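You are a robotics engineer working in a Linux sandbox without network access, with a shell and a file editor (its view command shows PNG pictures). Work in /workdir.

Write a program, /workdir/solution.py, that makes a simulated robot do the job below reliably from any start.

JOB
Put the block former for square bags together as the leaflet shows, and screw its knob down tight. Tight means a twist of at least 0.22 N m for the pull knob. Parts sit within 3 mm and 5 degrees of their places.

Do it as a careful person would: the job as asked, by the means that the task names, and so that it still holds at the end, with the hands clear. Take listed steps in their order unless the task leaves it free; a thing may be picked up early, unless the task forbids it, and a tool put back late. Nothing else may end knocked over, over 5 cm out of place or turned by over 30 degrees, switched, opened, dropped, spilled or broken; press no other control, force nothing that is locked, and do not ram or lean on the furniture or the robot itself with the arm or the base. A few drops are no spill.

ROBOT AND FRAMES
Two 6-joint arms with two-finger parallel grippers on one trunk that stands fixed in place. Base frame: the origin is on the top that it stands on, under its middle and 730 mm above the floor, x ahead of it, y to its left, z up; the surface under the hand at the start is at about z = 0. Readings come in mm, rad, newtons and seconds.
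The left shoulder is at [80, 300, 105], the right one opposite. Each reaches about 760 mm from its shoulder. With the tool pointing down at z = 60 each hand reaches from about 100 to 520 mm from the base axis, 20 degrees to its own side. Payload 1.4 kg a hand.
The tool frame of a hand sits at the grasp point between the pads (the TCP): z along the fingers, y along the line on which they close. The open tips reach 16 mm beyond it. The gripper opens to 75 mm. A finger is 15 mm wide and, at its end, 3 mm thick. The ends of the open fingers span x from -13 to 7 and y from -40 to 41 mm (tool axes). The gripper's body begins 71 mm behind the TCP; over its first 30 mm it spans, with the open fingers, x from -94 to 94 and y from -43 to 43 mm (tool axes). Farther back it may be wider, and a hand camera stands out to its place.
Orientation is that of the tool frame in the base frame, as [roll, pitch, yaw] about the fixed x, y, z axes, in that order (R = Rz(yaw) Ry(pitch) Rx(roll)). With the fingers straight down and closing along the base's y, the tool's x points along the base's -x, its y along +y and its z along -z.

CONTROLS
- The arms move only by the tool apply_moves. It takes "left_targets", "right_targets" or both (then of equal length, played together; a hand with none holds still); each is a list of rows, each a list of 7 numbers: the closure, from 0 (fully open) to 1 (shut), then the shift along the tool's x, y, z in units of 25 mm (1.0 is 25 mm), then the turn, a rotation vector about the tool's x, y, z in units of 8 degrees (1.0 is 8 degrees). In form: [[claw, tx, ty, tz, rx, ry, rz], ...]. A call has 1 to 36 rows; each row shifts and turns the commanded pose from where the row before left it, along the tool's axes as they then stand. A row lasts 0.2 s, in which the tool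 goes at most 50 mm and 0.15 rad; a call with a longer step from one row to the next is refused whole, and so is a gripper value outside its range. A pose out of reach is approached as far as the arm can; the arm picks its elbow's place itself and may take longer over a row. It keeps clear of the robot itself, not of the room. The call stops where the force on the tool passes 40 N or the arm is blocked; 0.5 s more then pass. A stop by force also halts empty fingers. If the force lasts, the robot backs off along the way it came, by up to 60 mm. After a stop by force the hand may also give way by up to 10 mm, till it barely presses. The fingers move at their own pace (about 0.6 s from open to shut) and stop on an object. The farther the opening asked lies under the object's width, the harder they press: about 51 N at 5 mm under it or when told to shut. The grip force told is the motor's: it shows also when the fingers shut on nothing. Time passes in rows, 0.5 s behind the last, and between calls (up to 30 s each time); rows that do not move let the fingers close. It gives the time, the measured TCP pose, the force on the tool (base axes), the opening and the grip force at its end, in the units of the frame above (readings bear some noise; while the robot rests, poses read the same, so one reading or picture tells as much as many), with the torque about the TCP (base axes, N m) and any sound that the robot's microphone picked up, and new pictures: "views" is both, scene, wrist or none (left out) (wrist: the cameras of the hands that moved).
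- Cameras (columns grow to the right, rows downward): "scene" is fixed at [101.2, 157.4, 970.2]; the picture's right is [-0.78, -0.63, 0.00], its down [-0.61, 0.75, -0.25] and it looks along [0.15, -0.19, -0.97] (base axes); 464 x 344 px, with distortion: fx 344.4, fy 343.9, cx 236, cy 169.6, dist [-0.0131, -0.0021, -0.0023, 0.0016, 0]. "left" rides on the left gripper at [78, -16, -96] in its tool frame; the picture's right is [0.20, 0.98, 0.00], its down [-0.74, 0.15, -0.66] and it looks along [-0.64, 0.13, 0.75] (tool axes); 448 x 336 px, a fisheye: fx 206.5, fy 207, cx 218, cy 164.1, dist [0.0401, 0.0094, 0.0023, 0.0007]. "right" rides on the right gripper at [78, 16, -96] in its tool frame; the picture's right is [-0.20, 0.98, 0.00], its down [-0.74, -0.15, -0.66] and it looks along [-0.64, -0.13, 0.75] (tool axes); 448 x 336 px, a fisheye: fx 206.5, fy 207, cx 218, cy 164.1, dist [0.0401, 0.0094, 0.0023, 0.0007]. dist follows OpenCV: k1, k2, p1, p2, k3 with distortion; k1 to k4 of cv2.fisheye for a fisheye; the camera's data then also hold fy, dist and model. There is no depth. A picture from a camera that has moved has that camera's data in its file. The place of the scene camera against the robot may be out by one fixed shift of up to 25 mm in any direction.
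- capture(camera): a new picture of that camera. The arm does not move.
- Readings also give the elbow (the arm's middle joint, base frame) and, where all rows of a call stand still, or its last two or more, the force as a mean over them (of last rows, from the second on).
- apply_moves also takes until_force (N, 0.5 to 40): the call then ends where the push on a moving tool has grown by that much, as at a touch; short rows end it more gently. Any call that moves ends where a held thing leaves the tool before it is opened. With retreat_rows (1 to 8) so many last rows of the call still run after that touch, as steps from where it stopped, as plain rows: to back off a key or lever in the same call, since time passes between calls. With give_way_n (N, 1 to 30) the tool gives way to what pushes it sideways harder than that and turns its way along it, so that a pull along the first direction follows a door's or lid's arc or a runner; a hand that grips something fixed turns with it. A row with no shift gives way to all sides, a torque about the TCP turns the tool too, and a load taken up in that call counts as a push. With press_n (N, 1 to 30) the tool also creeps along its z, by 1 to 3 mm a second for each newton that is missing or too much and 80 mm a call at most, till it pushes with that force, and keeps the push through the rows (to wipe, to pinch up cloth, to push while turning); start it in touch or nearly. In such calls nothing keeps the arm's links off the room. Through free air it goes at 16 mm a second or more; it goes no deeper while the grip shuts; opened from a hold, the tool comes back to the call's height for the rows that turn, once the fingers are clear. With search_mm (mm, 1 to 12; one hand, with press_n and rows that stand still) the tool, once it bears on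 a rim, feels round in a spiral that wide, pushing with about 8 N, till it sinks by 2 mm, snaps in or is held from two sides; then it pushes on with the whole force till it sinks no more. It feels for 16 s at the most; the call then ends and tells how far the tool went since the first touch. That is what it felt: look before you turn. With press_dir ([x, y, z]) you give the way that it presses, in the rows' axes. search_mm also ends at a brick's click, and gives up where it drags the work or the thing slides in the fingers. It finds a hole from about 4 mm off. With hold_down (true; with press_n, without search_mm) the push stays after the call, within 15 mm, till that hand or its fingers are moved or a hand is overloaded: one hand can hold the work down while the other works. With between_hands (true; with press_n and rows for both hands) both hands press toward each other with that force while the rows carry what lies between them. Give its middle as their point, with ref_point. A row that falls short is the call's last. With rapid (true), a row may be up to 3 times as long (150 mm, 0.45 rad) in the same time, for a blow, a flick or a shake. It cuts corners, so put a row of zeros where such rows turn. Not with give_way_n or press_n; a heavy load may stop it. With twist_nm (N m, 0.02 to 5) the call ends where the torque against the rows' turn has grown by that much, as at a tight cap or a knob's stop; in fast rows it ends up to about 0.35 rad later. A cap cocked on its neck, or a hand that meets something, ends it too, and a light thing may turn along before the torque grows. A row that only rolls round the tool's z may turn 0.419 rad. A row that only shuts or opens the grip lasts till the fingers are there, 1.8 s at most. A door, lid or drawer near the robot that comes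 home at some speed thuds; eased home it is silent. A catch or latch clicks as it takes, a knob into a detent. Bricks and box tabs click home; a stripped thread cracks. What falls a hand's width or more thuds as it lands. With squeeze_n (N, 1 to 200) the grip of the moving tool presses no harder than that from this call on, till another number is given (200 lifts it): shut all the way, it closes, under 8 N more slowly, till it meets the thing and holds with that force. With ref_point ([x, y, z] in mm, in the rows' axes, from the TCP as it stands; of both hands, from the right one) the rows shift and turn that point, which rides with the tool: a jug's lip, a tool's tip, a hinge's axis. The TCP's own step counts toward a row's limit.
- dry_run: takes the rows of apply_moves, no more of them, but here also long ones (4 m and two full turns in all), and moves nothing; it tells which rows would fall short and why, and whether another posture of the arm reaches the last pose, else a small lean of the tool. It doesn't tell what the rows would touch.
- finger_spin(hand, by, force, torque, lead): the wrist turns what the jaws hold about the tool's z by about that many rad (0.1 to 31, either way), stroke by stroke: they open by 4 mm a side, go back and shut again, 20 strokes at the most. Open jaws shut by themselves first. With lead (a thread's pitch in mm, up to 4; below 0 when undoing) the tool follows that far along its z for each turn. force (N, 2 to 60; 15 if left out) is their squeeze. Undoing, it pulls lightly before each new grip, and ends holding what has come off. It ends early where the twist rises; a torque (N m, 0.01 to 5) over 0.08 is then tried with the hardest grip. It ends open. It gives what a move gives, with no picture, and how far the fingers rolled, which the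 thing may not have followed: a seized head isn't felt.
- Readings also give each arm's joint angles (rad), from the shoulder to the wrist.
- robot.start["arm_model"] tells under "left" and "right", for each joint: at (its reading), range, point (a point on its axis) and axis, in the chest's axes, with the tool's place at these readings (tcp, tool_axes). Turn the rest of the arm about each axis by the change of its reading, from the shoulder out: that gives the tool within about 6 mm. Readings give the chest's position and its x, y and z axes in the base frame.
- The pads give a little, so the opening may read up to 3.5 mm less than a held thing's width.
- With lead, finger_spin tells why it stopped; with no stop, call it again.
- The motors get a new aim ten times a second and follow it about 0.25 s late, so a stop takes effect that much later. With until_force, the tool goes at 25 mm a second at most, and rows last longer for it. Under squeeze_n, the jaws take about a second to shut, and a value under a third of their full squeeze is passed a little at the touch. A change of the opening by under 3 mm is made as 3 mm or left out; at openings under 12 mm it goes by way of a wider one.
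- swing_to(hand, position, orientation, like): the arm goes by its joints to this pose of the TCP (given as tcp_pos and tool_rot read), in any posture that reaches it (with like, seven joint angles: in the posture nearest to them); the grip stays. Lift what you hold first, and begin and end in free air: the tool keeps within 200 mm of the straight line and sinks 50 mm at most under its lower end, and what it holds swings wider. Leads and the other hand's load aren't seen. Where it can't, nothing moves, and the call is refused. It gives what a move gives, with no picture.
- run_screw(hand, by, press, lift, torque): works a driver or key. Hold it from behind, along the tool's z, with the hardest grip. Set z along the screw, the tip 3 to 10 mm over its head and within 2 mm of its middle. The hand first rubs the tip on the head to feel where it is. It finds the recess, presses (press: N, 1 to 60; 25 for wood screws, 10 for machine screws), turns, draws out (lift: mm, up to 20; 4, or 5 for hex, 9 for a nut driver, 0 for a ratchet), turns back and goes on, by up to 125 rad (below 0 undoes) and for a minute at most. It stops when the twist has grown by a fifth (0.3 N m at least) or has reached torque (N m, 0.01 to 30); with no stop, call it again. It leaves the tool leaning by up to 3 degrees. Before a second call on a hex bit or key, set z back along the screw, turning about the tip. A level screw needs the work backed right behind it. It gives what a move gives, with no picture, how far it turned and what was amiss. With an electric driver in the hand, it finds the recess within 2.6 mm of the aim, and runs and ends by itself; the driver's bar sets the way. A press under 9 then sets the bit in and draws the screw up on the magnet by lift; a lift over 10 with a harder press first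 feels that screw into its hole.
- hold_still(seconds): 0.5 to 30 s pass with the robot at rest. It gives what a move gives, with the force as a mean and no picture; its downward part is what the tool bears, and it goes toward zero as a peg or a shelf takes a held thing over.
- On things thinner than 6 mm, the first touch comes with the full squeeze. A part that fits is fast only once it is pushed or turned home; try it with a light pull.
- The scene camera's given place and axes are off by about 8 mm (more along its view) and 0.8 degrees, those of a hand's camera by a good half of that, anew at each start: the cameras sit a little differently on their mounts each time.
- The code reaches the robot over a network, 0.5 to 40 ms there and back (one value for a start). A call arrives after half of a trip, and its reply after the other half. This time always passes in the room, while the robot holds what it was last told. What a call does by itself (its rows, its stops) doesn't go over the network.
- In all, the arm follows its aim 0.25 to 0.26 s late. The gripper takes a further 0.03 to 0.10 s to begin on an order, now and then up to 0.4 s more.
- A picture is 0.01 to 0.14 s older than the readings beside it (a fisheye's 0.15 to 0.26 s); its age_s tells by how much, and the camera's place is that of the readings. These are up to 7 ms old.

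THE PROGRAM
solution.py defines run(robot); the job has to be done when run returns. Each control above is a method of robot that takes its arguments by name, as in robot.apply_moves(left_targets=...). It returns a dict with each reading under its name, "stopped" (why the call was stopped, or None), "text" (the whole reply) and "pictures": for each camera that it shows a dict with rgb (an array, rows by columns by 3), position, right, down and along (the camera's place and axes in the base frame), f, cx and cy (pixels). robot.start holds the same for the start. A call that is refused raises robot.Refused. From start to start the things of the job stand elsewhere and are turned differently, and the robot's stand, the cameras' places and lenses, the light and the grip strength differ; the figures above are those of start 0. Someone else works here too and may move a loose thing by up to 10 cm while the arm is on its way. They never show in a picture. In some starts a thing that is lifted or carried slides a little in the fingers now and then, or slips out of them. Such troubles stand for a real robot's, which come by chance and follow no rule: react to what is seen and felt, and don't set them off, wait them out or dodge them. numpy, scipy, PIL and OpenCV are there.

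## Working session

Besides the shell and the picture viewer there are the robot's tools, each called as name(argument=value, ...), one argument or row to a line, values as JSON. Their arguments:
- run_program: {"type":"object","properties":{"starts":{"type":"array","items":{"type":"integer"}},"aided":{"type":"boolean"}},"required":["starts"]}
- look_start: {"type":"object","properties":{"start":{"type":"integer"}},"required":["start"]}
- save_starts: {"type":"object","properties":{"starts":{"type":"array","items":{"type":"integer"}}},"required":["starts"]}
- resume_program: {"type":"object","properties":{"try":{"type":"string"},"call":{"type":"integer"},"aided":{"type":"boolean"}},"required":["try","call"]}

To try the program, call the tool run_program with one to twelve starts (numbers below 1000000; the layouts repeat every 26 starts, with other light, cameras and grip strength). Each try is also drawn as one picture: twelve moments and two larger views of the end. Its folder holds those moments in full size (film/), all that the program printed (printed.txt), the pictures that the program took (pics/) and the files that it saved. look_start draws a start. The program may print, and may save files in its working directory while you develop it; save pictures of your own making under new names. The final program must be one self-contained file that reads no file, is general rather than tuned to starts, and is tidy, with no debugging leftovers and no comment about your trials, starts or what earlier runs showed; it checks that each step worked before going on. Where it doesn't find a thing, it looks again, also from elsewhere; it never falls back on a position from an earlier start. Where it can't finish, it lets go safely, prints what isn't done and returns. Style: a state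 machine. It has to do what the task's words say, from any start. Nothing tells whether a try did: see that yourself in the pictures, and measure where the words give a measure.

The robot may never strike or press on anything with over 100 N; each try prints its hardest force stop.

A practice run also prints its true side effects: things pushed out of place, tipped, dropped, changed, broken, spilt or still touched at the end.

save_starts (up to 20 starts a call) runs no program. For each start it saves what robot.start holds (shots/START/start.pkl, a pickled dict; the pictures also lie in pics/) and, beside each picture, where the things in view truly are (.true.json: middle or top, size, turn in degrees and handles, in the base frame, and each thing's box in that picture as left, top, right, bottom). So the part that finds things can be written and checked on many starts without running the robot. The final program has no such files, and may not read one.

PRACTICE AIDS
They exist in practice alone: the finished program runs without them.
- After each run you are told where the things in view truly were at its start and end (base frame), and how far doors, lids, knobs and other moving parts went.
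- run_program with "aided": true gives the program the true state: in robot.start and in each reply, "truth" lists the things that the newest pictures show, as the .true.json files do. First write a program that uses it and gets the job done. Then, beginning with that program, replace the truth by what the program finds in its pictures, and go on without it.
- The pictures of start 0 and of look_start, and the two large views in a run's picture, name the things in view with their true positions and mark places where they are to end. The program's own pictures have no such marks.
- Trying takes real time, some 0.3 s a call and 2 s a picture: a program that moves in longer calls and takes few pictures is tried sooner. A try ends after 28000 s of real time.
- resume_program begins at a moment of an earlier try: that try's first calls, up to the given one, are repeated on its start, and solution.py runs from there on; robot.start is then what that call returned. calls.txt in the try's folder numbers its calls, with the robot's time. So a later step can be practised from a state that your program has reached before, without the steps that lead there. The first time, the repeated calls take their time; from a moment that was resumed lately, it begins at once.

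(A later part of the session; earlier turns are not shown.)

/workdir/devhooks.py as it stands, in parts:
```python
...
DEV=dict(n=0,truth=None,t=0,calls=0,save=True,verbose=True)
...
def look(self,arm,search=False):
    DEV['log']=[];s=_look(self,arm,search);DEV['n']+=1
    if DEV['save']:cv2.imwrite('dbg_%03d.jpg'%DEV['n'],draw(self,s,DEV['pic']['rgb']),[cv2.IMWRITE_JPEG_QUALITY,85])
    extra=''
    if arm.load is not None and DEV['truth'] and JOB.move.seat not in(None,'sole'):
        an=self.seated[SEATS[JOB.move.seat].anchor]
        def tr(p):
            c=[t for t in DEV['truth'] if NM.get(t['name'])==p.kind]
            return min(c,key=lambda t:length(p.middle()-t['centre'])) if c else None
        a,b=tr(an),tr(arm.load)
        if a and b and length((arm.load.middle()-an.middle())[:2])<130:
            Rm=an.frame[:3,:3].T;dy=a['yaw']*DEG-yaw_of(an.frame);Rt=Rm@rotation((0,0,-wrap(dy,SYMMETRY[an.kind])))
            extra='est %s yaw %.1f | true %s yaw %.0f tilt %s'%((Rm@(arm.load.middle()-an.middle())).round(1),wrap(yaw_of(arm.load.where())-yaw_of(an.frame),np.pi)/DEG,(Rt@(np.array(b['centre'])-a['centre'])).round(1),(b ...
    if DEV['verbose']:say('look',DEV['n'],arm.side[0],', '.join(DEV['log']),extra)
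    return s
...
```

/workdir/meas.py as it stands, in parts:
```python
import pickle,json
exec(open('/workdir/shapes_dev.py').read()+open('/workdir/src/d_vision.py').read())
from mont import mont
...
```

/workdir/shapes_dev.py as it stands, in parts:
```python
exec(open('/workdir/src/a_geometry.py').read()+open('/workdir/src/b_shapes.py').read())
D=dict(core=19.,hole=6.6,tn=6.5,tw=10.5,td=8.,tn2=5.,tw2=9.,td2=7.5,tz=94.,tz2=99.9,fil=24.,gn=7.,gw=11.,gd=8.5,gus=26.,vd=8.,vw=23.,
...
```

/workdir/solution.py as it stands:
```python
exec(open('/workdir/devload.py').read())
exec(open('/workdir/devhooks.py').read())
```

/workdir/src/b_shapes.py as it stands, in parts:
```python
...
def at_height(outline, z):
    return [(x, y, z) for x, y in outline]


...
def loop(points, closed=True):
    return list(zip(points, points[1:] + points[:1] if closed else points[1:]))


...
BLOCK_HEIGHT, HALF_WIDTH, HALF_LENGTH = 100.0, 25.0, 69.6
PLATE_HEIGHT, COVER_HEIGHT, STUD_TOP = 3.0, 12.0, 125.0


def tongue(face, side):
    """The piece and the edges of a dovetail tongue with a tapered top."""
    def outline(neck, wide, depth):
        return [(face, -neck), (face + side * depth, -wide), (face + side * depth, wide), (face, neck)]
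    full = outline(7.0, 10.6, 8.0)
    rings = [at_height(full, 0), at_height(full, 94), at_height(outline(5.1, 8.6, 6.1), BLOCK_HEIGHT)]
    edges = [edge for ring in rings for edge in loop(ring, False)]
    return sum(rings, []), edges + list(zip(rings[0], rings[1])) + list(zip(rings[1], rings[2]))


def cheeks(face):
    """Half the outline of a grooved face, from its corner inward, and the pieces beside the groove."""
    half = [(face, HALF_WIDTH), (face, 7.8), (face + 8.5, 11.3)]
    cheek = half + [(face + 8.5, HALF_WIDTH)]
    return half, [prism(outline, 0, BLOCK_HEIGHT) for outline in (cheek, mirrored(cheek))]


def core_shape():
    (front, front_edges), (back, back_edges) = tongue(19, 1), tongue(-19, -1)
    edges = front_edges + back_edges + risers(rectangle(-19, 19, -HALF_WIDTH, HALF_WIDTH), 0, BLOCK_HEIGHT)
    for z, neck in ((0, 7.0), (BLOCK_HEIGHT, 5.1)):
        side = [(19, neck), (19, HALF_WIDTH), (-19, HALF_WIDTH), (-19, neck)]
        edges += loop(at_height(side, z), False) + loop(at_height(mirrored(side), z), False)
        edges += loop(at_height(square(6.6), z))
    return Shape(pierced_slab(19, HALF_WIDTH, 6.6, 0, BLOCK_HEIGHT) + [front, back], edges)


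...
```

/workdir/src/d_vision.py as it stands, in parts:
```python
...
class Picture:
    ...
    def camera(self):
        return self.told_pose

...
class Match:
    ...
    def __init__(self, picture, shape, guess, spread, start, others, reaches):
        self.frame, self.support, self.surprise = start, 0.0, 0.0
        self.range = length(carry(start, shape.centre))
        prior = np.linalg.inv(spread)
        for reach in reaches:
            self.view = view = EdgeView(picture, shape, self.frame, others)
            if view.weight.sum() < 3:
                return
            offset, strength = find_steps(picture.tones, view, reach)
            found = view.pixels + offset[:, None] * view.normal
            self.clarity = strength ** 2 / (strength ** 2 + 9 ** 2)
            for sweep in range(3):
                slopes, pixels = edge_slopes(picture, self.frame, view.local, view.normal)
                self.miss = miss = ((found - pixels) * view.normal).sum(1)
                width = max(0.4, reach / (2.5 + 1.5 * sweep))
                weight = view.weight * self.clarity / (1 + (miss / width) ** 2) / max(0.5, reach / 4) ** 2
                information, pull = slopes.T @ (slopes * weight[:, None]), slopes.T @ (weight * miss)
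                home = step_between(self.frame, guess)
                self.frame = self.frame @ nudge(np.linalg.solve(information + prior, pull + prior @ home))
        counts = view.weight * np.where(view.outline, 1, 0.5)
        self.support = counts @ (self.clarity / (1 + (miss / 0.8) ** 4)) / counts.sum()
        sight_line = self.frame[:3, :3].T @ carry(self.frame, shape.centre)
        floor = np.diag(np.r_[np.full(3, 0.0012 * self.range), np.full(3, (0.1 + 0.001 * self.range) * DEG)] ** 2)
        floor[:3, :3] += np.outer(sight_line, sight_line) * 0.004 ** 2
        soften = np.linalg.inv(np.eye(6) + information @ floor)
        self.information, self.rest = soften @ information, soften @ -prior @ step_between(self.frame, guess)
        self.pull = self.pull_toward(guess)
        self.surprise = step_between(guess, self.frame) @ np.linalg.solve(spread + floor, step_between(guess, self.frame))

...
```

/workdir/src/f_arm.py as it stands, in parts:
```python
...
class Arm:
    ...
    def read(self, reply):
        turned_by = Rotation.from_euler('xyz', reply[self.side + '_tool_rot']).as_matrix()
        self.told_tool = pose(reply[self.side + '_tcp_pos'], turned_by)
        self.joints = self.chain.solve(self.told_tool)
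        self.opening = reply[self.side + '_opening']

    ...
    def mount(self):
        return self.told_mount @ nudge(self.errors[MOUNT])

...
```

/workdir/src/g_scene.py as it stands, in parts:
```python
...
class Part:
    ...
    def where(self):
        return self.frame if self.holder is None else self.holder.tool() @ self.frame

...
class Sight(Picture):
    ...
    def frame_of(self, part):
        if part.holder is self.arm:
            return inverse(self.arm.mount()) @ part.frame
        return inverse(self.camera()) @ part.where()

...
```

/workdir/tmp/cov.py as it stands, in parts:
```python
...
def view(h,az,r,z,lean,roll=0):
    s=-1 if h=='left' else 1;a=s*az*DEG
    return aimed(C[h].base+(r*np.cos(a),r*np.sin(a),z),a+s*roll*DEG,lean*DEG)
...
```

View /workdir/tmp/a.png

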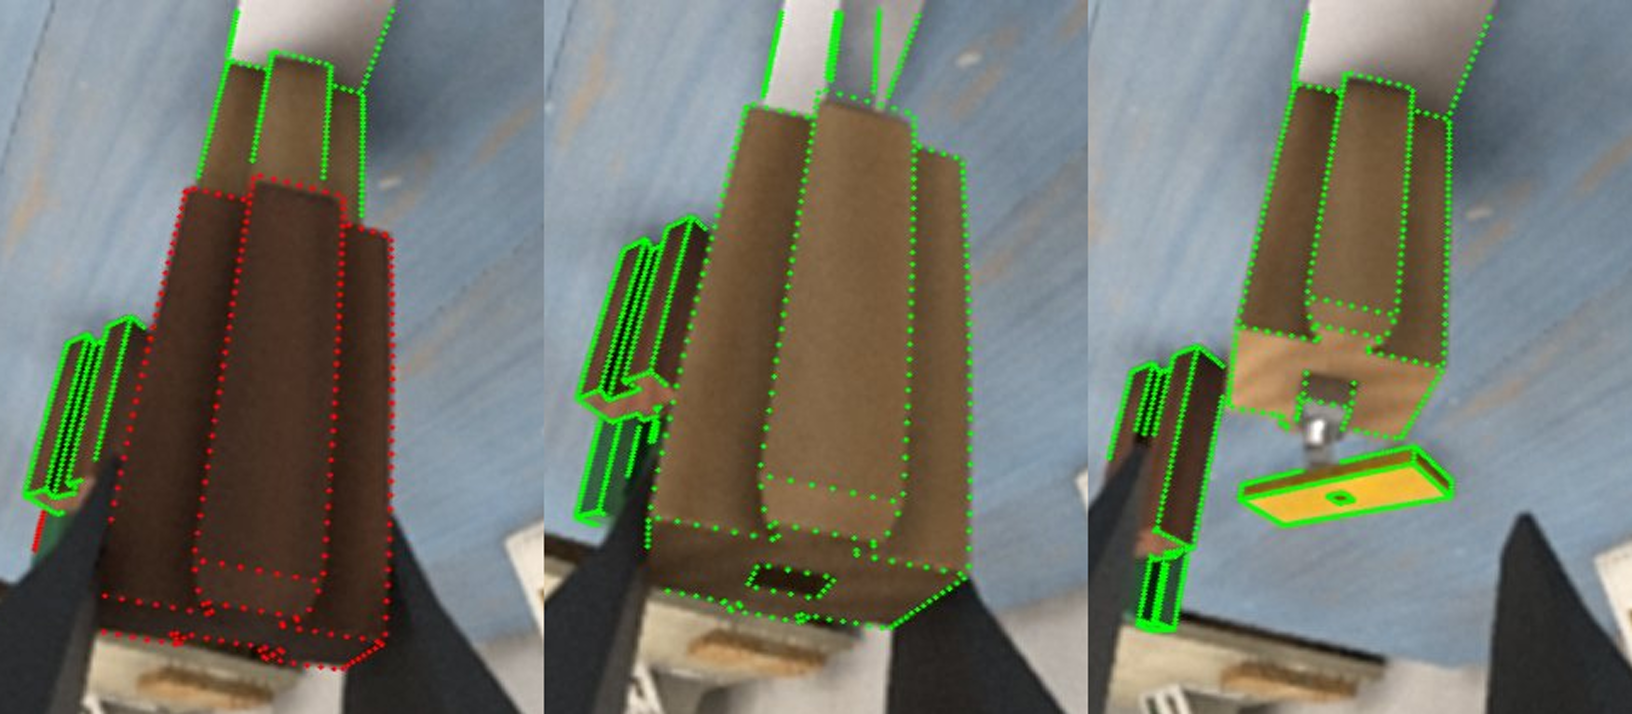

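```bash
cd /workdir && python - <<'E'
s=open('src/b_shapes.py').read()
s=s.replace("PLATE_HEIGHT, COVER_HEIGHT, STUD_TOP = 3.0, 12.0, 125.0","PLATE_HEIGHT, COVER_HEIGHT, STUD_TOP = 6.0, 12.0, 125.0")
old=s[s.index("def tongue("):s.index("def cheeks(")]
new='''def tongue(face, side):
    """The piece and the edges of a dovetail tongue with tapered ends."""
    def outline(neck, wide, depth):
        return [(face, -neck), (face + side * depth, -wide), (face + side * depth, wide), (face, neck)]
    full, end = outline(7.0, 10.6, 8.0), outline(5.1, 8.6, 6.1)
    rings = [at_height(end, 0), at_height(full, 6), at_height(full, BLOCK_HEIGHT - 6), at_height(end, BLOCK_HEIGHT)]
    edges = [edge for ring in rings for edge in loop(ring, False)]
    return sum(rings, []), edges + [edge for low, high in zip(rings, rings[1:]) for edge in zip(low, high)]


'''
s=s.replace(old,new)
s=s.replace("""    for z, neck in ((0, 7.0), (BLOCK_HEIGHT, 5.1)):
        side = [(19, neck), (19, HALF_WIDTH), (-19, HALF_WIDTH), (-19, neck)]
""","""    side = [(19, 5.1), (19, HALF_WIDTH), (-19, HALF_WIDTH), (-19, 5.1)]
    for z in (0, BLOCK_HEIGHT):
""")
s=s.replace("""    for z, neck in ((0, 7.0), (BLOCK_HEIGHT, 5.1)):
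        half = [(8, neck), (8, HALF_WIDTH)] + groove
""","""    half = [(8, 5.1), (8, HALF_WIDTH)] + groove
    for z in (0, BLOCK_HEIGHT):
""")
open('src/b_shapes.py','w').write(s)
s=open('src/d_vision.py').read()
s=s.replace("""        counts = view.weight * np.where(view.outline, 1, 0.5)
        self.support = counts @ (self.clarity / (1 + (miss / 0.8) ** 4)) / counts.sum()
""","""        counts = view.weight * np.where(view.outline, 1, 0.5)
        expected = np.where(view.outline, 1, 0.25 + 0.75 * self.clarity)
        self.support = counts @ (self.clarity / (1 + (miss / 0.8) ** 4)) / (counts @ expected)
""")
open('src/d_vision.py','w').write(s)
s=open('devhooks.py').read()
s=s.replace("    extra=''\n","""    extra=''
    if DEV.get('dump',True):pickle.dump(dict(pic=DEV['pic'],cast=arm.cast,opening=arm.opening,mount=arm.mount(),camera=s.camera(),parts=[(p.kind,s.frame_of(p),p.holder is arm,p.seat,p.sight is s) for p in self.parts],truth=DEV['truth']),open('look_%03d.pkl'%DEV['n'],'wb'))
""")
open('devhooks.py','w').write(s)
E
cat > tmp/jl.py <<'E'
import pickle,numpy as np,sys
np.set_printoptions(linewidth=220,suppress=True,precision=1)
L=pickle.load(open(sys.argv[1]+'/joints.pkl','rb'))
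for e in L[int(sys.argv[2]):int(sys.argv[3])]:
    d=(e['after']-e['before'])*1e3;lag=(e['cmd']-e['after'])*1e3
    print(e['call'],e['side'][0],'%2d'%e['rows'],(e['load'] or '-')[:3].ljust(3),' '.join('%6.1f/%5.1f'%(np.clip(a,-999,999),b) for a,b in zip(d,lag)),e['tau'][1:5],np.array(e['force']))
E
python tmp/jl.py runs/014_start2 60 166
```

```text
61 l  3 sol   -1.4/ -3.2   10.9/ -0.2   17.6/ -2.8  -19.7/-32.5    5.2/  0.7   -1.1/  2.0 [4.6 5.5 0.5 0.1] [ 0.6 -0.9 -1. ]
62 l  1 sol   -1.0/  0.4   -4.1/-29.5    8.1/ -1.0  -14.7/-31.9   -3.5/-15.4    2.0/ -0.5 [4.6 5.6 0.6 0.1] [ 4.1 -3.7 -1.5]
63 l  2 sol    5.7/  2.7   -0.6/  6.8    8.6/  2.2  -16.6/-30.1   -0.5/ -7.9   -0.5/  0.7 [4.6 5.6 0.6 0.1] [-0.4  1.2  2.1]
64 l  1 sol   -5.0/ -2.6    0.1/ 12.4    2.0/ 15.9   -4.0/-40.0   -0.8/ -3.8    0.3/  0.5 [4.6 5.6 0.6 0.1] [-1.5  0.4  7.2]
65 l  1 sol    4.5/ -2.4   -0.7/-10.9   -1.3/-16.9    0.9/-15.0    2.4/ -3.5    1.6/ -0.7 [4.6 5.6 0.6 0.1] [-1.1  0.6 -2.9]
66 l  2 sol    0.1/ -2.5   -0.2/-10.6    0.4/-17.3   -7.8/ -7.2   -0.4/ -3.1    0.6/ -1.3 [4.6 5.6 0.6 0.1] [ 2.  -0.8 -0.6]
67 l  7 -    -51.5/ -3.2 -119.6/-13.6 -173.6/-16.6  267.3/ 23.5  -12.0/-11.4  -42.1/-10.2 [3.7 5.7 0.6 0.1] [-1.8 -1.  -4.4]
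68 l  1 -      0.1/ -3.4    0.9/-14.6   -1.2/-15.5   12.8/ 10.6   -0.1/-11.4   -1.8/ -8.4 [3.7 5.7 0.6 0.1] [-1.9 -0.3 -4.2]
69 l  2 -     -0.4/ -3.0   -1.1/-13.5   -1.5/-14.0    0.8/  9.8   -1.0/-10.3    0.0/ -8.5 [3.7 5.7 0.6 0.1] [ 0.5 -1.6 -3.3]
70 l 18 -   -532.0/ -4.3  125.6/ 12.1 -109.9/  3.8    2.4/-11.7  520.0/ 16.1  999.0/ 14.1 [ 4.7  5.6  0.6 -0.1] [-1.6 -0.2  1.7]
71 l  1 -      0.1/ -4.4    1.5/ 10.6   -1.5/  5.3    1.4/-13.2    2.0/ 14.0    4.9/  9.3 [ 4.7  5.6  0.6 -0.1] [-0.9  1.   1.6]
72 l  4 -    -40.5/ -7.1   39.0/ 11.7   89.7/ 11.8 -145.1/-22.3  -16.5/-13.0  -49.0/-15.4 [ 5.   5.7  0.6 -0.1] [ 0.3 -0.6  3. ]
73 l  2 -     -6.8/ -4.3    4.4/ 14.1   18.2/  5.4   -6.6/ 21.0    1.5/ 13.3  -14.6/ -5.0 [ 5.1  5.6  0.6 -0.1] [-1.4 -0.6  1.9]
74 l  1 -     -0.3/ -4.0    0.5/ 13.5    0.1/  5.3    1.6/ 19.4   -0.3/ 13.6   -1.4/ -3.6 [ 5.1  5.6  0.6 -0.1] [-0.7 -1.4  2.2]
75 l  2 -     -6.2/ -5.7   17.9/  7.9    9.0/ 10.9  -36.1/-13.0   -4.6/-11.3   -3.6/ -7.0 [ 5.2  5.6  0.6 -0.1] [-0.3 -1.7  2.9]
76 l  1 -     -6.3/ -8.2    9.6/  7.8   17.1/ 10.6  -24.9/-11.7   -1.1/ -4.1   -5.1/ -9.3 [ 5.3  5.6  0.6 -0.1] [-0.3 -1.1  3.2]
77 l  1 -    -12.2/ -5.8   11.3/  6.7   14.4/ 11.5  -22.7/-12.6   -1.1/-13.2   -5.5/-11.5 [ 5.3  5.6  0.6 -0.1] [-0.8  0.1  1.8]
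78 l  1 -     -8.9/ -1.8   10.6/  8.7   15.3/  9.5  -25.7/-10.3  -11.2/ -6.5  -14.0/ -4.9 [ 5.4  5.6  0.6 -0.1] [-1.5 -0.8  2.9]
79 l  1 -     -2.3/ -3.6   13.9/ 11.3    8.9/ 10.0  -20.4/-13.3    1.9/ 15.3    0.4/ -1.7 [ 5.5  5.6  0.6 -0.1] [ 0.2 -1.8  2.7]
80 l  1 -      0.6/ -1.5    5.9/  7.9    1.7/ -3.3   -9.6/ -6.6    2.6/ 14.7    1.8/ -1.5 [ 5.5  5.6  0.6 -0.1] [-1.7 -1.   0.9]
81 l  2 -     -4.9/ -0.1  -15.0/-16.4  -13.1/-24.5    6.9/ 21.8    0.9/  7.6   -1.2/  1.6 [ 5.5  5.6  0.6 -0.1] [-0.7 -1.3 -3.4]
82 l  2 -      0.0/ -0.1   -1.6/-14.7    0.3/-24.8    1.9/ 20.0    0.9/  6.7   -1.6/  3.1 [ 5.5  5.6  0.6 -0.1] [ 0.3 -0.4 -1.1]
83 l  3 cor    3.5/ -0.4   -0.5/-18.8  -79.4/-33.6   96.7/ 21.1   -0.3/  2.4    0.6/  1.4 [ 5.5  5.6  0.6 -0.1] [ 0.   0.6 -4.7]
84 l  1 cor    0.5/ -0.9   -0.1/-18.7   -4.0/-29.6   13.2/  7.9    0.9/  1.5    1.0/  0.3 [ 5.5  5.6  0.6 -0.1] [-0.3 -0.3 -5.7]
85 l 19 cor  438.3/  5.7   53.4/  9.0 -609.5/-22.7  537.0/  5.4 -615.1/-20.2 -999.0/-14.8 [5.4 5.1 0.6 0.1] [-3.6  2.6 -5.7]
86 l  1 cor   -0.8/  6.5   -1.2/ 10.2    2.7/-25.4   -1.6/  7.0   -8.5/-11.7   -8.5/ -6.2 [5.4 5.1 0.6 0.1] [-2.7  1.6 -4.5]
87 l  2 cor    5.2/  5.9  -45.3/-17.0  151.8/ -4.5  -91.7/-20.1   -2.5/-12.5   -4.6/ -7.4 [5.2 5.3 0.6 0.1] [ 4.5 -1.   3.4]
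88 l  1 cor   -0.1/  6.0   -0.0/-17.0   -0.2/ -4.3   -3.5/-16.6   -0.1/-12.4   -0.6/ -6.8 [5.2 5.3 0.6 0.1] [ 4.1 -1.6  3. ]
89 l  5 cor  194.8/  2.7 -131.7/-14.2  123.5/  2.6  -43.9/-23.1   85.3/ 11.2  176.9/ 15.9 [4.2 5.4 0.7 0.1] [ 3.8 -1.4  2.9]
90 l  2 cor   -5.3/ -0.2    9.0/ 10.0   -9.6/-31.3  -15.1/-20.8   -3.2/-10.4    6.0/  3.8 [4.3 5.4 0.7 0.1] [-2.6  3.1 -7.3]
91 l  2 cor   -0.2/  0.9    1.8/ 10.0    0.8/  4.0   12.8/ 11.3    1.1/ -6.1   -2.1/ -9.6 [4.3 5.4 0.7 0.1] [-1.6  0.   2.1]
92 l  1 cor    2.6/  1.6    0.2/  3.8    4.4/  1.0  -10.5/-20.8   -1.7/-10.0   -0.7/ -2.5 [4.3 5.4 0.7 0.1] [ 0.9 -0.6  1. ]
93 l  1 cor   -3.1/ -0.6   -0.0/  0.9   -0.8/-33.6    0.3/-13.1    0.8/ -5.6    1.7/ -1.4 [4.3 5.4 0.7 0.1] [-1.   1.  -5.7]
94 l  1 cor    1.0/  3.4   -1.3/  0.7    0.9/-36.8   -1.2/ -7.7   -1.3/ -1.2   -0.4/  1.3 [4.3 5.4 0.7 0.1] [-0.4  0.7 -3.5]
95 l  1 cor   -0.3/  3.7    0.4/  0.3   -0.8/-36.0    0.4/ -8.2   -0.1/ -1.1   -0.3/  1.6 [4.3 5.4 0.7 0.1] [-0.6  0.8 -3.9]
96 l  1 cor   -1.6/ -1.3    0.7/ -1.6  -11.4/-28.4    0.4/-22.9    4.6/ 11.1    8.0/ 12.4 [4.3 5.4 0.7 0.1] [-2.2  1.7 -6.3]
97 l  2 cor    2.3/ -2.4    0.4/ -2.2   16.5/ -6.2   -7.3/-18.7    1.5/  4.3   -2.8/-10.2 [4.3 5.4 0.7 0.1] [ 1.6 -1.7  2.3]
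98 l  1 cor   -2.3/ -1.9   -0.6/ -1.6   -0.1/-35.5    7.1/  9.5   -1.8/-10.0   -0.1/ -4.4 [4.3 5.4 0.7 0.1] [-1.7  1.  -6.5]
99 l  1 cor    1.4/ -2.0   -0.7/ -1.1  -21.1/-22.6    0.1/-20.6    0.6/ -5.3    0.4/ -2.0 [4.3 5.4 0.7 0.1] [-1.8  1.7 -5.9]
100 l  2 cor    0.1/ -4.1   -0.2/ 11.1    7.3/  0.5   -4.8/-18.7    2.3/ -4.6    3.0/ -3.4 [4.3 5.4 0.7 0.1] [ 0.3 -0.9  2.1]
101 l  1 cor   -9.3/  2.0    1.5/ 11.8   -0.3/  7.5    5.9/  6.5   -2.7/-10.0   -7.1/ -6.9 [4.3 5.4 0.7 0.1] [-0.9 -1.8  1. ]
102 l  1 cor    5.9/  6.8   -0.3/  5.6    9.3/  6.2   -0.8/-20.9   -0.8/ -4.0    3.1/ 12.6 [4.3 5.4 0.7 0.1] [0.2 0.7 2.1]
103 l  1 cor    2.9/  5.1    0.6/  1.6   -2.8/-22.1    0.1/-23.2   -0.4/ -1.3    1.3/  6.4 [4.3 5.4 0.7 0.1] [-2.   3.5 -5.9]
104 l  1 cor   -3.6/  3.4    1.1/ -0.8   -0.4/-14.5    0.7/-27.1   -0.3/ -0.1   -1.7/  6.3 [4.3 5.4 0.7 0.1] [-1.6  2.4 -4.2]
105 l  1 cor   -0.3/  3.7    0.4/ -1.2   -0.8/-13.8    0.4/-27.6   -0.1/  0.0   -0.3/  6.6 [4.3 5.4 0.7 0.1] [-2.3  2.3 -4.4]
106 l  1 cor    3.2/  5.1   -2.8/-17.3    9.3/ 13.4  -14.1/-28.6    1.7/ 11.6    1.1/  3.6 [4.3 5.4 0.7 0.1] [ 3.5 -2.8  3.6]
107 l  1 cor   -1.4/  1.3    1.6/-25.3   17.1/ 12.7   -8.6/-30.5    0.3/  5.9   -0.2/  3.4 [4.4 5.5 0.7 0.1] [ 3.5 -3.3  3.1]
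108 l  1 cor    1.7/  0.5  -15.4/-16.1   25.8/  3.1  -16.7/-25.7    1.5/  1.9    1.3/  1.8 [4.3 5.5 0.7 0.1] [ 2.9 -2.   3. ]
109 l  1 cor    0.5/ -1.0   -0.3/ 13.0   16.2/ -2.9  -13.9/-18.8   -1.6/  3.0   -0.9/  3.2 [4.3 5.5 0.7 0.1] [ 0.5 -0.9  1.4]
110 l  1 cor   -4.9/  1.0   -2.3/-16.7   -0.4/ -5.1   -0.5/-13.4   -0.3/  2.1   -0.8/  3.8 [4.3 5.5 0.7 0.1] [ 3.  -2.6  1.6]
111 l  1 cor    0.2/  7.8   -2.3/-17.0   13.6/  6.6   -6.9/-28.3   -2.3/  3.8   -1.0/  4.3 [4.3 5.5 0.7 0.1] [ 2.  -3.   3.4]
112 l  1 cor    5.0/  6.0   -3.2/-16.9   13.2/  6.5   -7.8/-33.4    4.8/ 10.1    3.9/ 12.1 [4.2 5.5 0.7 0.1] [ 4.3 -2.5  4.2]
113 l  1 cor   -3.1/  2.1    0.5/-20.1    4.9/ 14.2   -4.3/-41.9   -2.4/ -9.1    0.5/  6.9 [4.3 5.5 0.7 0.1] [ 2.7 -2.6  2.6]
114 l  1 cor    2.8/  4.4   -4.6/-21.3   20.4/  9.2  -16.9/-37.9    2.2/ -6.5    0.9/  3.8 [4.2 5.6 0.7 0.1] [ 4.  -3.3  3.9]
115 l  1 cor   -3.2/  2.7   -4.4/-23.8   28.7/  7.4  -22.4/-40.2   -1.5/ -1.5   -0.6/  3.8 [4.2 5.6 0.7 0.1] [ 3.7 -2.6  2.6]
116 l  1 cor    3.7/  4.7   -9.3/-22.7   24.4/ 10.1  -21.3/-45.4    1.0/ -1.5    0.3/  2.9 [4.2 5.6 0.7 0.1] [ 3.9 -3.1  2.8]
117 l  1 cor   -1.9/  1.8   -9.4/-17.3   37.1/  4.2  -31.0/-41.0   -0.3/ -0.2    0.8/  1.9 [4.2 5.6 0.7 0.1] [ 2.7 -1.4  2.6]
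118 l  2 cor    3.2/  3.3    6.7/  8.1   23.9/  5.2  -20.7/-42.2    0.5/ -0.4   -1.3/  3.5 [4.2 5.7 0.7 0.1] [0.5 0.6 1. ]
119 l  1 cor   -0.5/ -1.7  -10.6/-19.0   29.2/  1.4  -26.7/-40.1    2.8/ -2.8    3.2/ -0.1 [4.2 5.7 0.7 0.1] [ 3.5 -3.4  2.1]
120 l  1 cor   -3.3/  0.5   -7.8/-14.1   25.1/  0.2  -22.1/-39.3   -1.7/-10.4   -0.0/  1.3 [4.1 5.7 0.7 0.1] [ 3.2 -3.1  2.9]
121 l  2 cor    5.4/  1.3    0.6/ 12.3   32.8/ -8.3  -31.0/-30.9   -0.4/ -4.9    0.6/  1.3 [4.1 5.7 0.7 0.1] [1.4 0.2 2.3]
122 l  1 cor   -3.8/ -1.1   -0.2/-17.0   10.5/  4.1  -10.1/-41.2   -0.4/ -2.2   -0.7/  2.7 [4.1 5.7 0.7 0.1] [ 2.1 -2.8  3.5]
123 l  1 cor    2.9/  1.1   -8.6/-12.4   36.3/ -3.9  -33.3/-34.5   -0.2/ -0.9    1.2/  1.4 [4.1 5.8 0.7 0.1] [ 5.1 -2.5  2.1]
124 l  2 cor   -2.3/ -1.4    3.0/ 13.5   16.1/  2.0  -15.8/-39.3    0.2/ -0.7   -1.0/  3.0 [4.1 5.8 0.7 0.1] [ 0.2 -0.3  1.8]
125 l  1 cor    1.8/  1.8    0.6/  5.8   19.8/  9.7  -20.3/-45.7   -0.1/ -0.4   -0.2/  2.9 [4.1 5.8 0.7 0.1] [0.8 0.7 1.6]
126 l  1 cor   -2.2/  3.1   -0.6/  3.2   31.9/  4.9  -31.7/-40.8    0.9/ -1.1    1.7/  1.1 [4.1 5.8 0.7 0.1] [ 0.1 -0.8  2.1]
127 l  1 cor   -0.0/  4.2    0.7/  0.5   20.4/  9.8  -21.2/-42.0   -0.0/ -0.6   -0.0/  1.9 [4.1 5.8 0.7 0.1] [ 0.6 -0.5  2. ]
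128 l  1 cor    3.9/  3.6    0.5/ -0.7   29.0/  7.0  -30.0/-37.3    0.9/ -1.3    1.7/  0.5 [4.1 5.8 0.7 0.1] [ 1.4 -0.1  1.8]
129 l  1 cor   -4.5/  1.7    6.4/  8.2   21.6/  7.4  -21.8/-36.7   -3.2/  2.5   -7.0/ -3.3 [4.2 5.7 0.7 0.1] [-0.9 -1.7  2.1]
130 l  1 cor    2.1/  6.5   -1.2/-17.3   17.9/ 12.3  -21.9/-36.9    1.2/ 11.3    4.8/ 11.3 [4.2 5.7 0.7 0.1] [ 2.8 -2.6  1.4]
131 l  2 cor    4.4/  4.3    0.3/ 11.5   33.1/ 11.4  -35.2/-34.5    3.9/  8.9    4.2/  3.3 [4.1 5.7 0.7 0.1] [ 1.7 -0.7  5.1]
132 l  1 cor   -1.7/  0.2   -1.1/ 15.8    1.9/ 19.5   -2.3/-40.0   -1.6/-11.2    0.6/ -9.1 [4.1 5.7 0.7 0.1] [ 0.9 -1.   8.1]
133 l  1 cor   -1.2/  2.5   -1.7/ 22.0    3.5/ 27.9   -4.3/-49.1   -1.8/ -4.4   -2.2/ -9.8 [4.1 5.7 0.7 0.1] [-1.1  1.3  8.7]
134 l  1 cor    0.6/  3.3   -0.3/ -3.1   -1.8/ -4.1    1.9/-17.1    0.3/  0.2    0.5/  3.2 [4.1 5.7 0.7 0.1] [ 0.   0.6 -1.3]
135 l  2 cor   -0.9/  4.2   -1.4/ -1.8    0.9/ -5.0   -1.2/-15.8   -1.2/  1.4   -0.4/  3.5 [4.1 5.7 0.7 0.1] [-0.4  0.4 -1.9]
136 l  7 -    -73.0/ -3.2 -115.4/ -8.4 -155.6/-20.4  273.1/ 22.2  -25.1/-11.3  -64.4/ -5.6 [3.2 5.7 0.7 0.1] [-1.4 -1.8 -3.6]
137 l  1 -     -0.4/ -2.8    0.4/ -8.8   -0.4/-20.0   12.7/  9.5   -1.8/ -9.5   -3.9/ -1.7 [3.2 5.7 0.7 0.1] [-1.6 -0.5 -3.9]
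138 l  2 -      0.0/ -2.8    0.1/ -8.9   -0.9/-19.2    0.8/  8.7    0.0/ -9.5    0.0/ -1.7 [3.2 5.7 0.7 0.1] [-1.5 -0.9 -3.9]
139 l 12 -   -469.8/ -1.1  552.6/ 11.0 -525.2/-19.8  169.0/ 10.5 -164.6/-14.4 -523.4/ -8.2 [7.4 5.4 0.4 0.2] [-5.9  0.2 -3.4]
140 l  1 -      0.6/ -1.7    0.4/ 10.6   -2.1/-17.7    1.9/  8.6   -0.1/-14.3   -2.2/ -6.0 [7.4 5.4 0.4 0.2] [-5.8  0.6 -3.3]
141 l  4 -     41.0/  6.4   19.2/ 15.4  102.3/ 14.3 -152.2/-26.1    6.7/ 15.5   41.9/ 14.2 [7.6 5.5 0.4 0.2] [0.5 0.9 2.1]
142 l  2 -     -0.7/  5.9    6.7/ 13.5    8.3/  9.9    4.1/ 13.1    3.9/ 15.7    2.2/  7.5 [7.6 5.5 0.4 0.2] [-1.1  1.2  0.7]
143 l  1 -      0.9/  4.9   -0.3/ 13.8    0.3/  9.5    6.5/  6.6    3.2/ 12.6    0.6/  6.8 [7.6 5.5 0.4 0.2] [-1.4  0.2  1.9]
144 l  1 -      7.3/  8.2    7.1/ 13.4    7.1/ 18.9  -28.2/-25.5    1.6/ 16.0    9.6/ 13.1 [7.7 5.5 0.4 0.2] [0.7 1.1 2.4]
145 l  1 -     11.4/  7.4    0.7/ 20.1   27.7/  9.4  -35.5/-16.6    3.4/ 14.6    6.9/ 13.4 [7.7 5.5 0.4 0.1] [0.  1.6 2.2]
146 l  1 -      7.5/  8.0   12.2/ 19.2    9.7/ 11.1  -26.0/-14.6    0.4/  8.0   12.5/  9.5 [7.8 5.5 0.4 0.1] [0.6 1.6 2.1]
147 l  1 -     11.3/  6.0   13.3/ 17.5   15.8/ 10.1  -26.3/-11.9    1.9/ 14.6    6.1/  8.6 [7.9 5.5 0.4 0.1] [0.4 1.5 2.4]
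148 l  1 -      5.7/  6.9    8.0/ 17.3   11.5/ 10.2  -20.6/-14.8    3.2/ 13.4    5.3/  9.5 [7.9 5.5 0.4 0.1] [0.7 1.6 2. ]
149 l  1 -      3.6/  4.2    0.9/  7.8   -0.2/  2.4   -2.9/ 17.7   -1.0/  8.4    0.6/  5.6 [7.9 5.5 0.4 0.1] [1.7 0.8 0.8]
150 l  1 -     -3.0/  0.9   -0.9/-17.4   -0.9/ -0.9    8.1/ 12.6    0.6/  4.3   -0.9/  5.1 [7.9 5.5 0.4 0.1] [ 6.4 -0.9 -0.3]
151 l  2 -     -1.3/  2.2   -0.6/-16.8    0.7/ -1.6    1.4/ 11.2   -1.0/  5.3    0.0/  5.1 [7.9 5.5 0.4 0.1] [ 5.4 -1.3 -0.2]
152 l  3 fil    0.8/  1.5    1.4/ -8.7  -78.8/-29.1   82.6/ 25.9    0.2/  1.2    0.3/  2.0 [8.  5.5 0.4 0.1] [-3.1  0.9 -4.1]
153 l  1 fil    0.4/  1.1   -0.6/ -8.1    0.1/-29.2   10.8/ 15.0    0.3/  0.9   -1.3/  3.3 [7.9 5.5 0.4 0.1] [-2.4  1.1 -4.4]
154 l 20 fil  656.9/  7.9 -618.5/  7.3  173.7/ 12.6  267.6/-23.5  275.1/-12.6  695.2/-11.4 [2.8 5.3 0.7 0.1] [0.3 0.2 1.7]
155 l  1 fil   -0.9/  8.7   -0.2/  7.5    0.2/ 12.3   -1.6/-21.8   -1.7/-10.9   -2.4/ -9.1 [2.8 5.4 0.7 0.1] [1.7 0.1 2.4]
156 l  2 fil   -6.2/  2.2  -47.9/-11.5  108.9/ 10.3  -73.7/-26.2  -12.2/ -8.9  -22.4/ -3.1 [2.6 5.5 0.7 0.1] [ 1.  -3.2  2.8]
157 l  1 fil   -0.0/  2.2    0.3/-11.8   -0.1/ 10.4   -3.3/-23.0   -0.3/ -8.6   -0.5/ -2.6 [2.6 5.5 0.7 0.1] [ 0.8 -2.7  2.5]
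158 l  6 fil -261.5/ -3.4   95.2/ 17.9  -43.5/-34.4    8.8/ 13.6 -103.3/-19.3 -228.4/-15.5 [3.3 5.5 0.6 0.1] [-3.8  1.4 -6. ]
159 l  1 fil   -9.1/  1.3    2.6/  6.4  -21.5/-25.3    3.4/  3.2  -17.1/-11.0  -23.6/ -3.4 [3.4 5.5 0.6 0.1] [-3.3  1.6 -5.1]
160 l  1 fil    3.4/  6.2  -10.2/ -9.3   15.3/  4.0   -2.2/-15.4    2.8/ 18.8    6.6/ 14.9 [3.3 5.5 0.6 0.1] [ 3.5 -2.   3.5]
161 l  1 fil    4.5/  3.0    9.7/ 16.3    0.2/-31.8    0.5/ -8.6   14.4/  9.8   12.1/  8.3 [3.4 5.5 0.6 0.1] [-2.5  3.2 -4.7]
162 l  1 fil   -3.7/ -0.1   -0.5/-10.4  -10.8/-28.4    0.5/ -5.2   -5.7/-14.3   -3.3/ -6.8 [3.4 5.5 0.6 0.1] [-0.3 -0.2 -4.4]
163 l  1 fil    2.9/ -2.1   -1.9/-10.6    1.0/  7.3   -0.4/-16.5   -1.8/-15.7   -1.6/ -8.6 [3.3 5.5 0.6 0.1] [ 3.  -1.8  3.4]
164 l  1 fil   -3.7/  1.2   -0.2/ -3.7    3.6/  6.9   -0.8/ -8.5   -4.7/-12.4   -1.3/ -3.1 [3.3 5.5 0.6 0.1] [ 1.6 -1.8  2.8]
165 l  1 fil   -0.9/  2.1    0.7/ -4.4   -0.6/  7.6    1.2/ -9.6   -2.2/-10.3   -1.2/ -1.9 [3.3 5.5 0.6 0.1] [ 2.6 -2.7  1.6]
```

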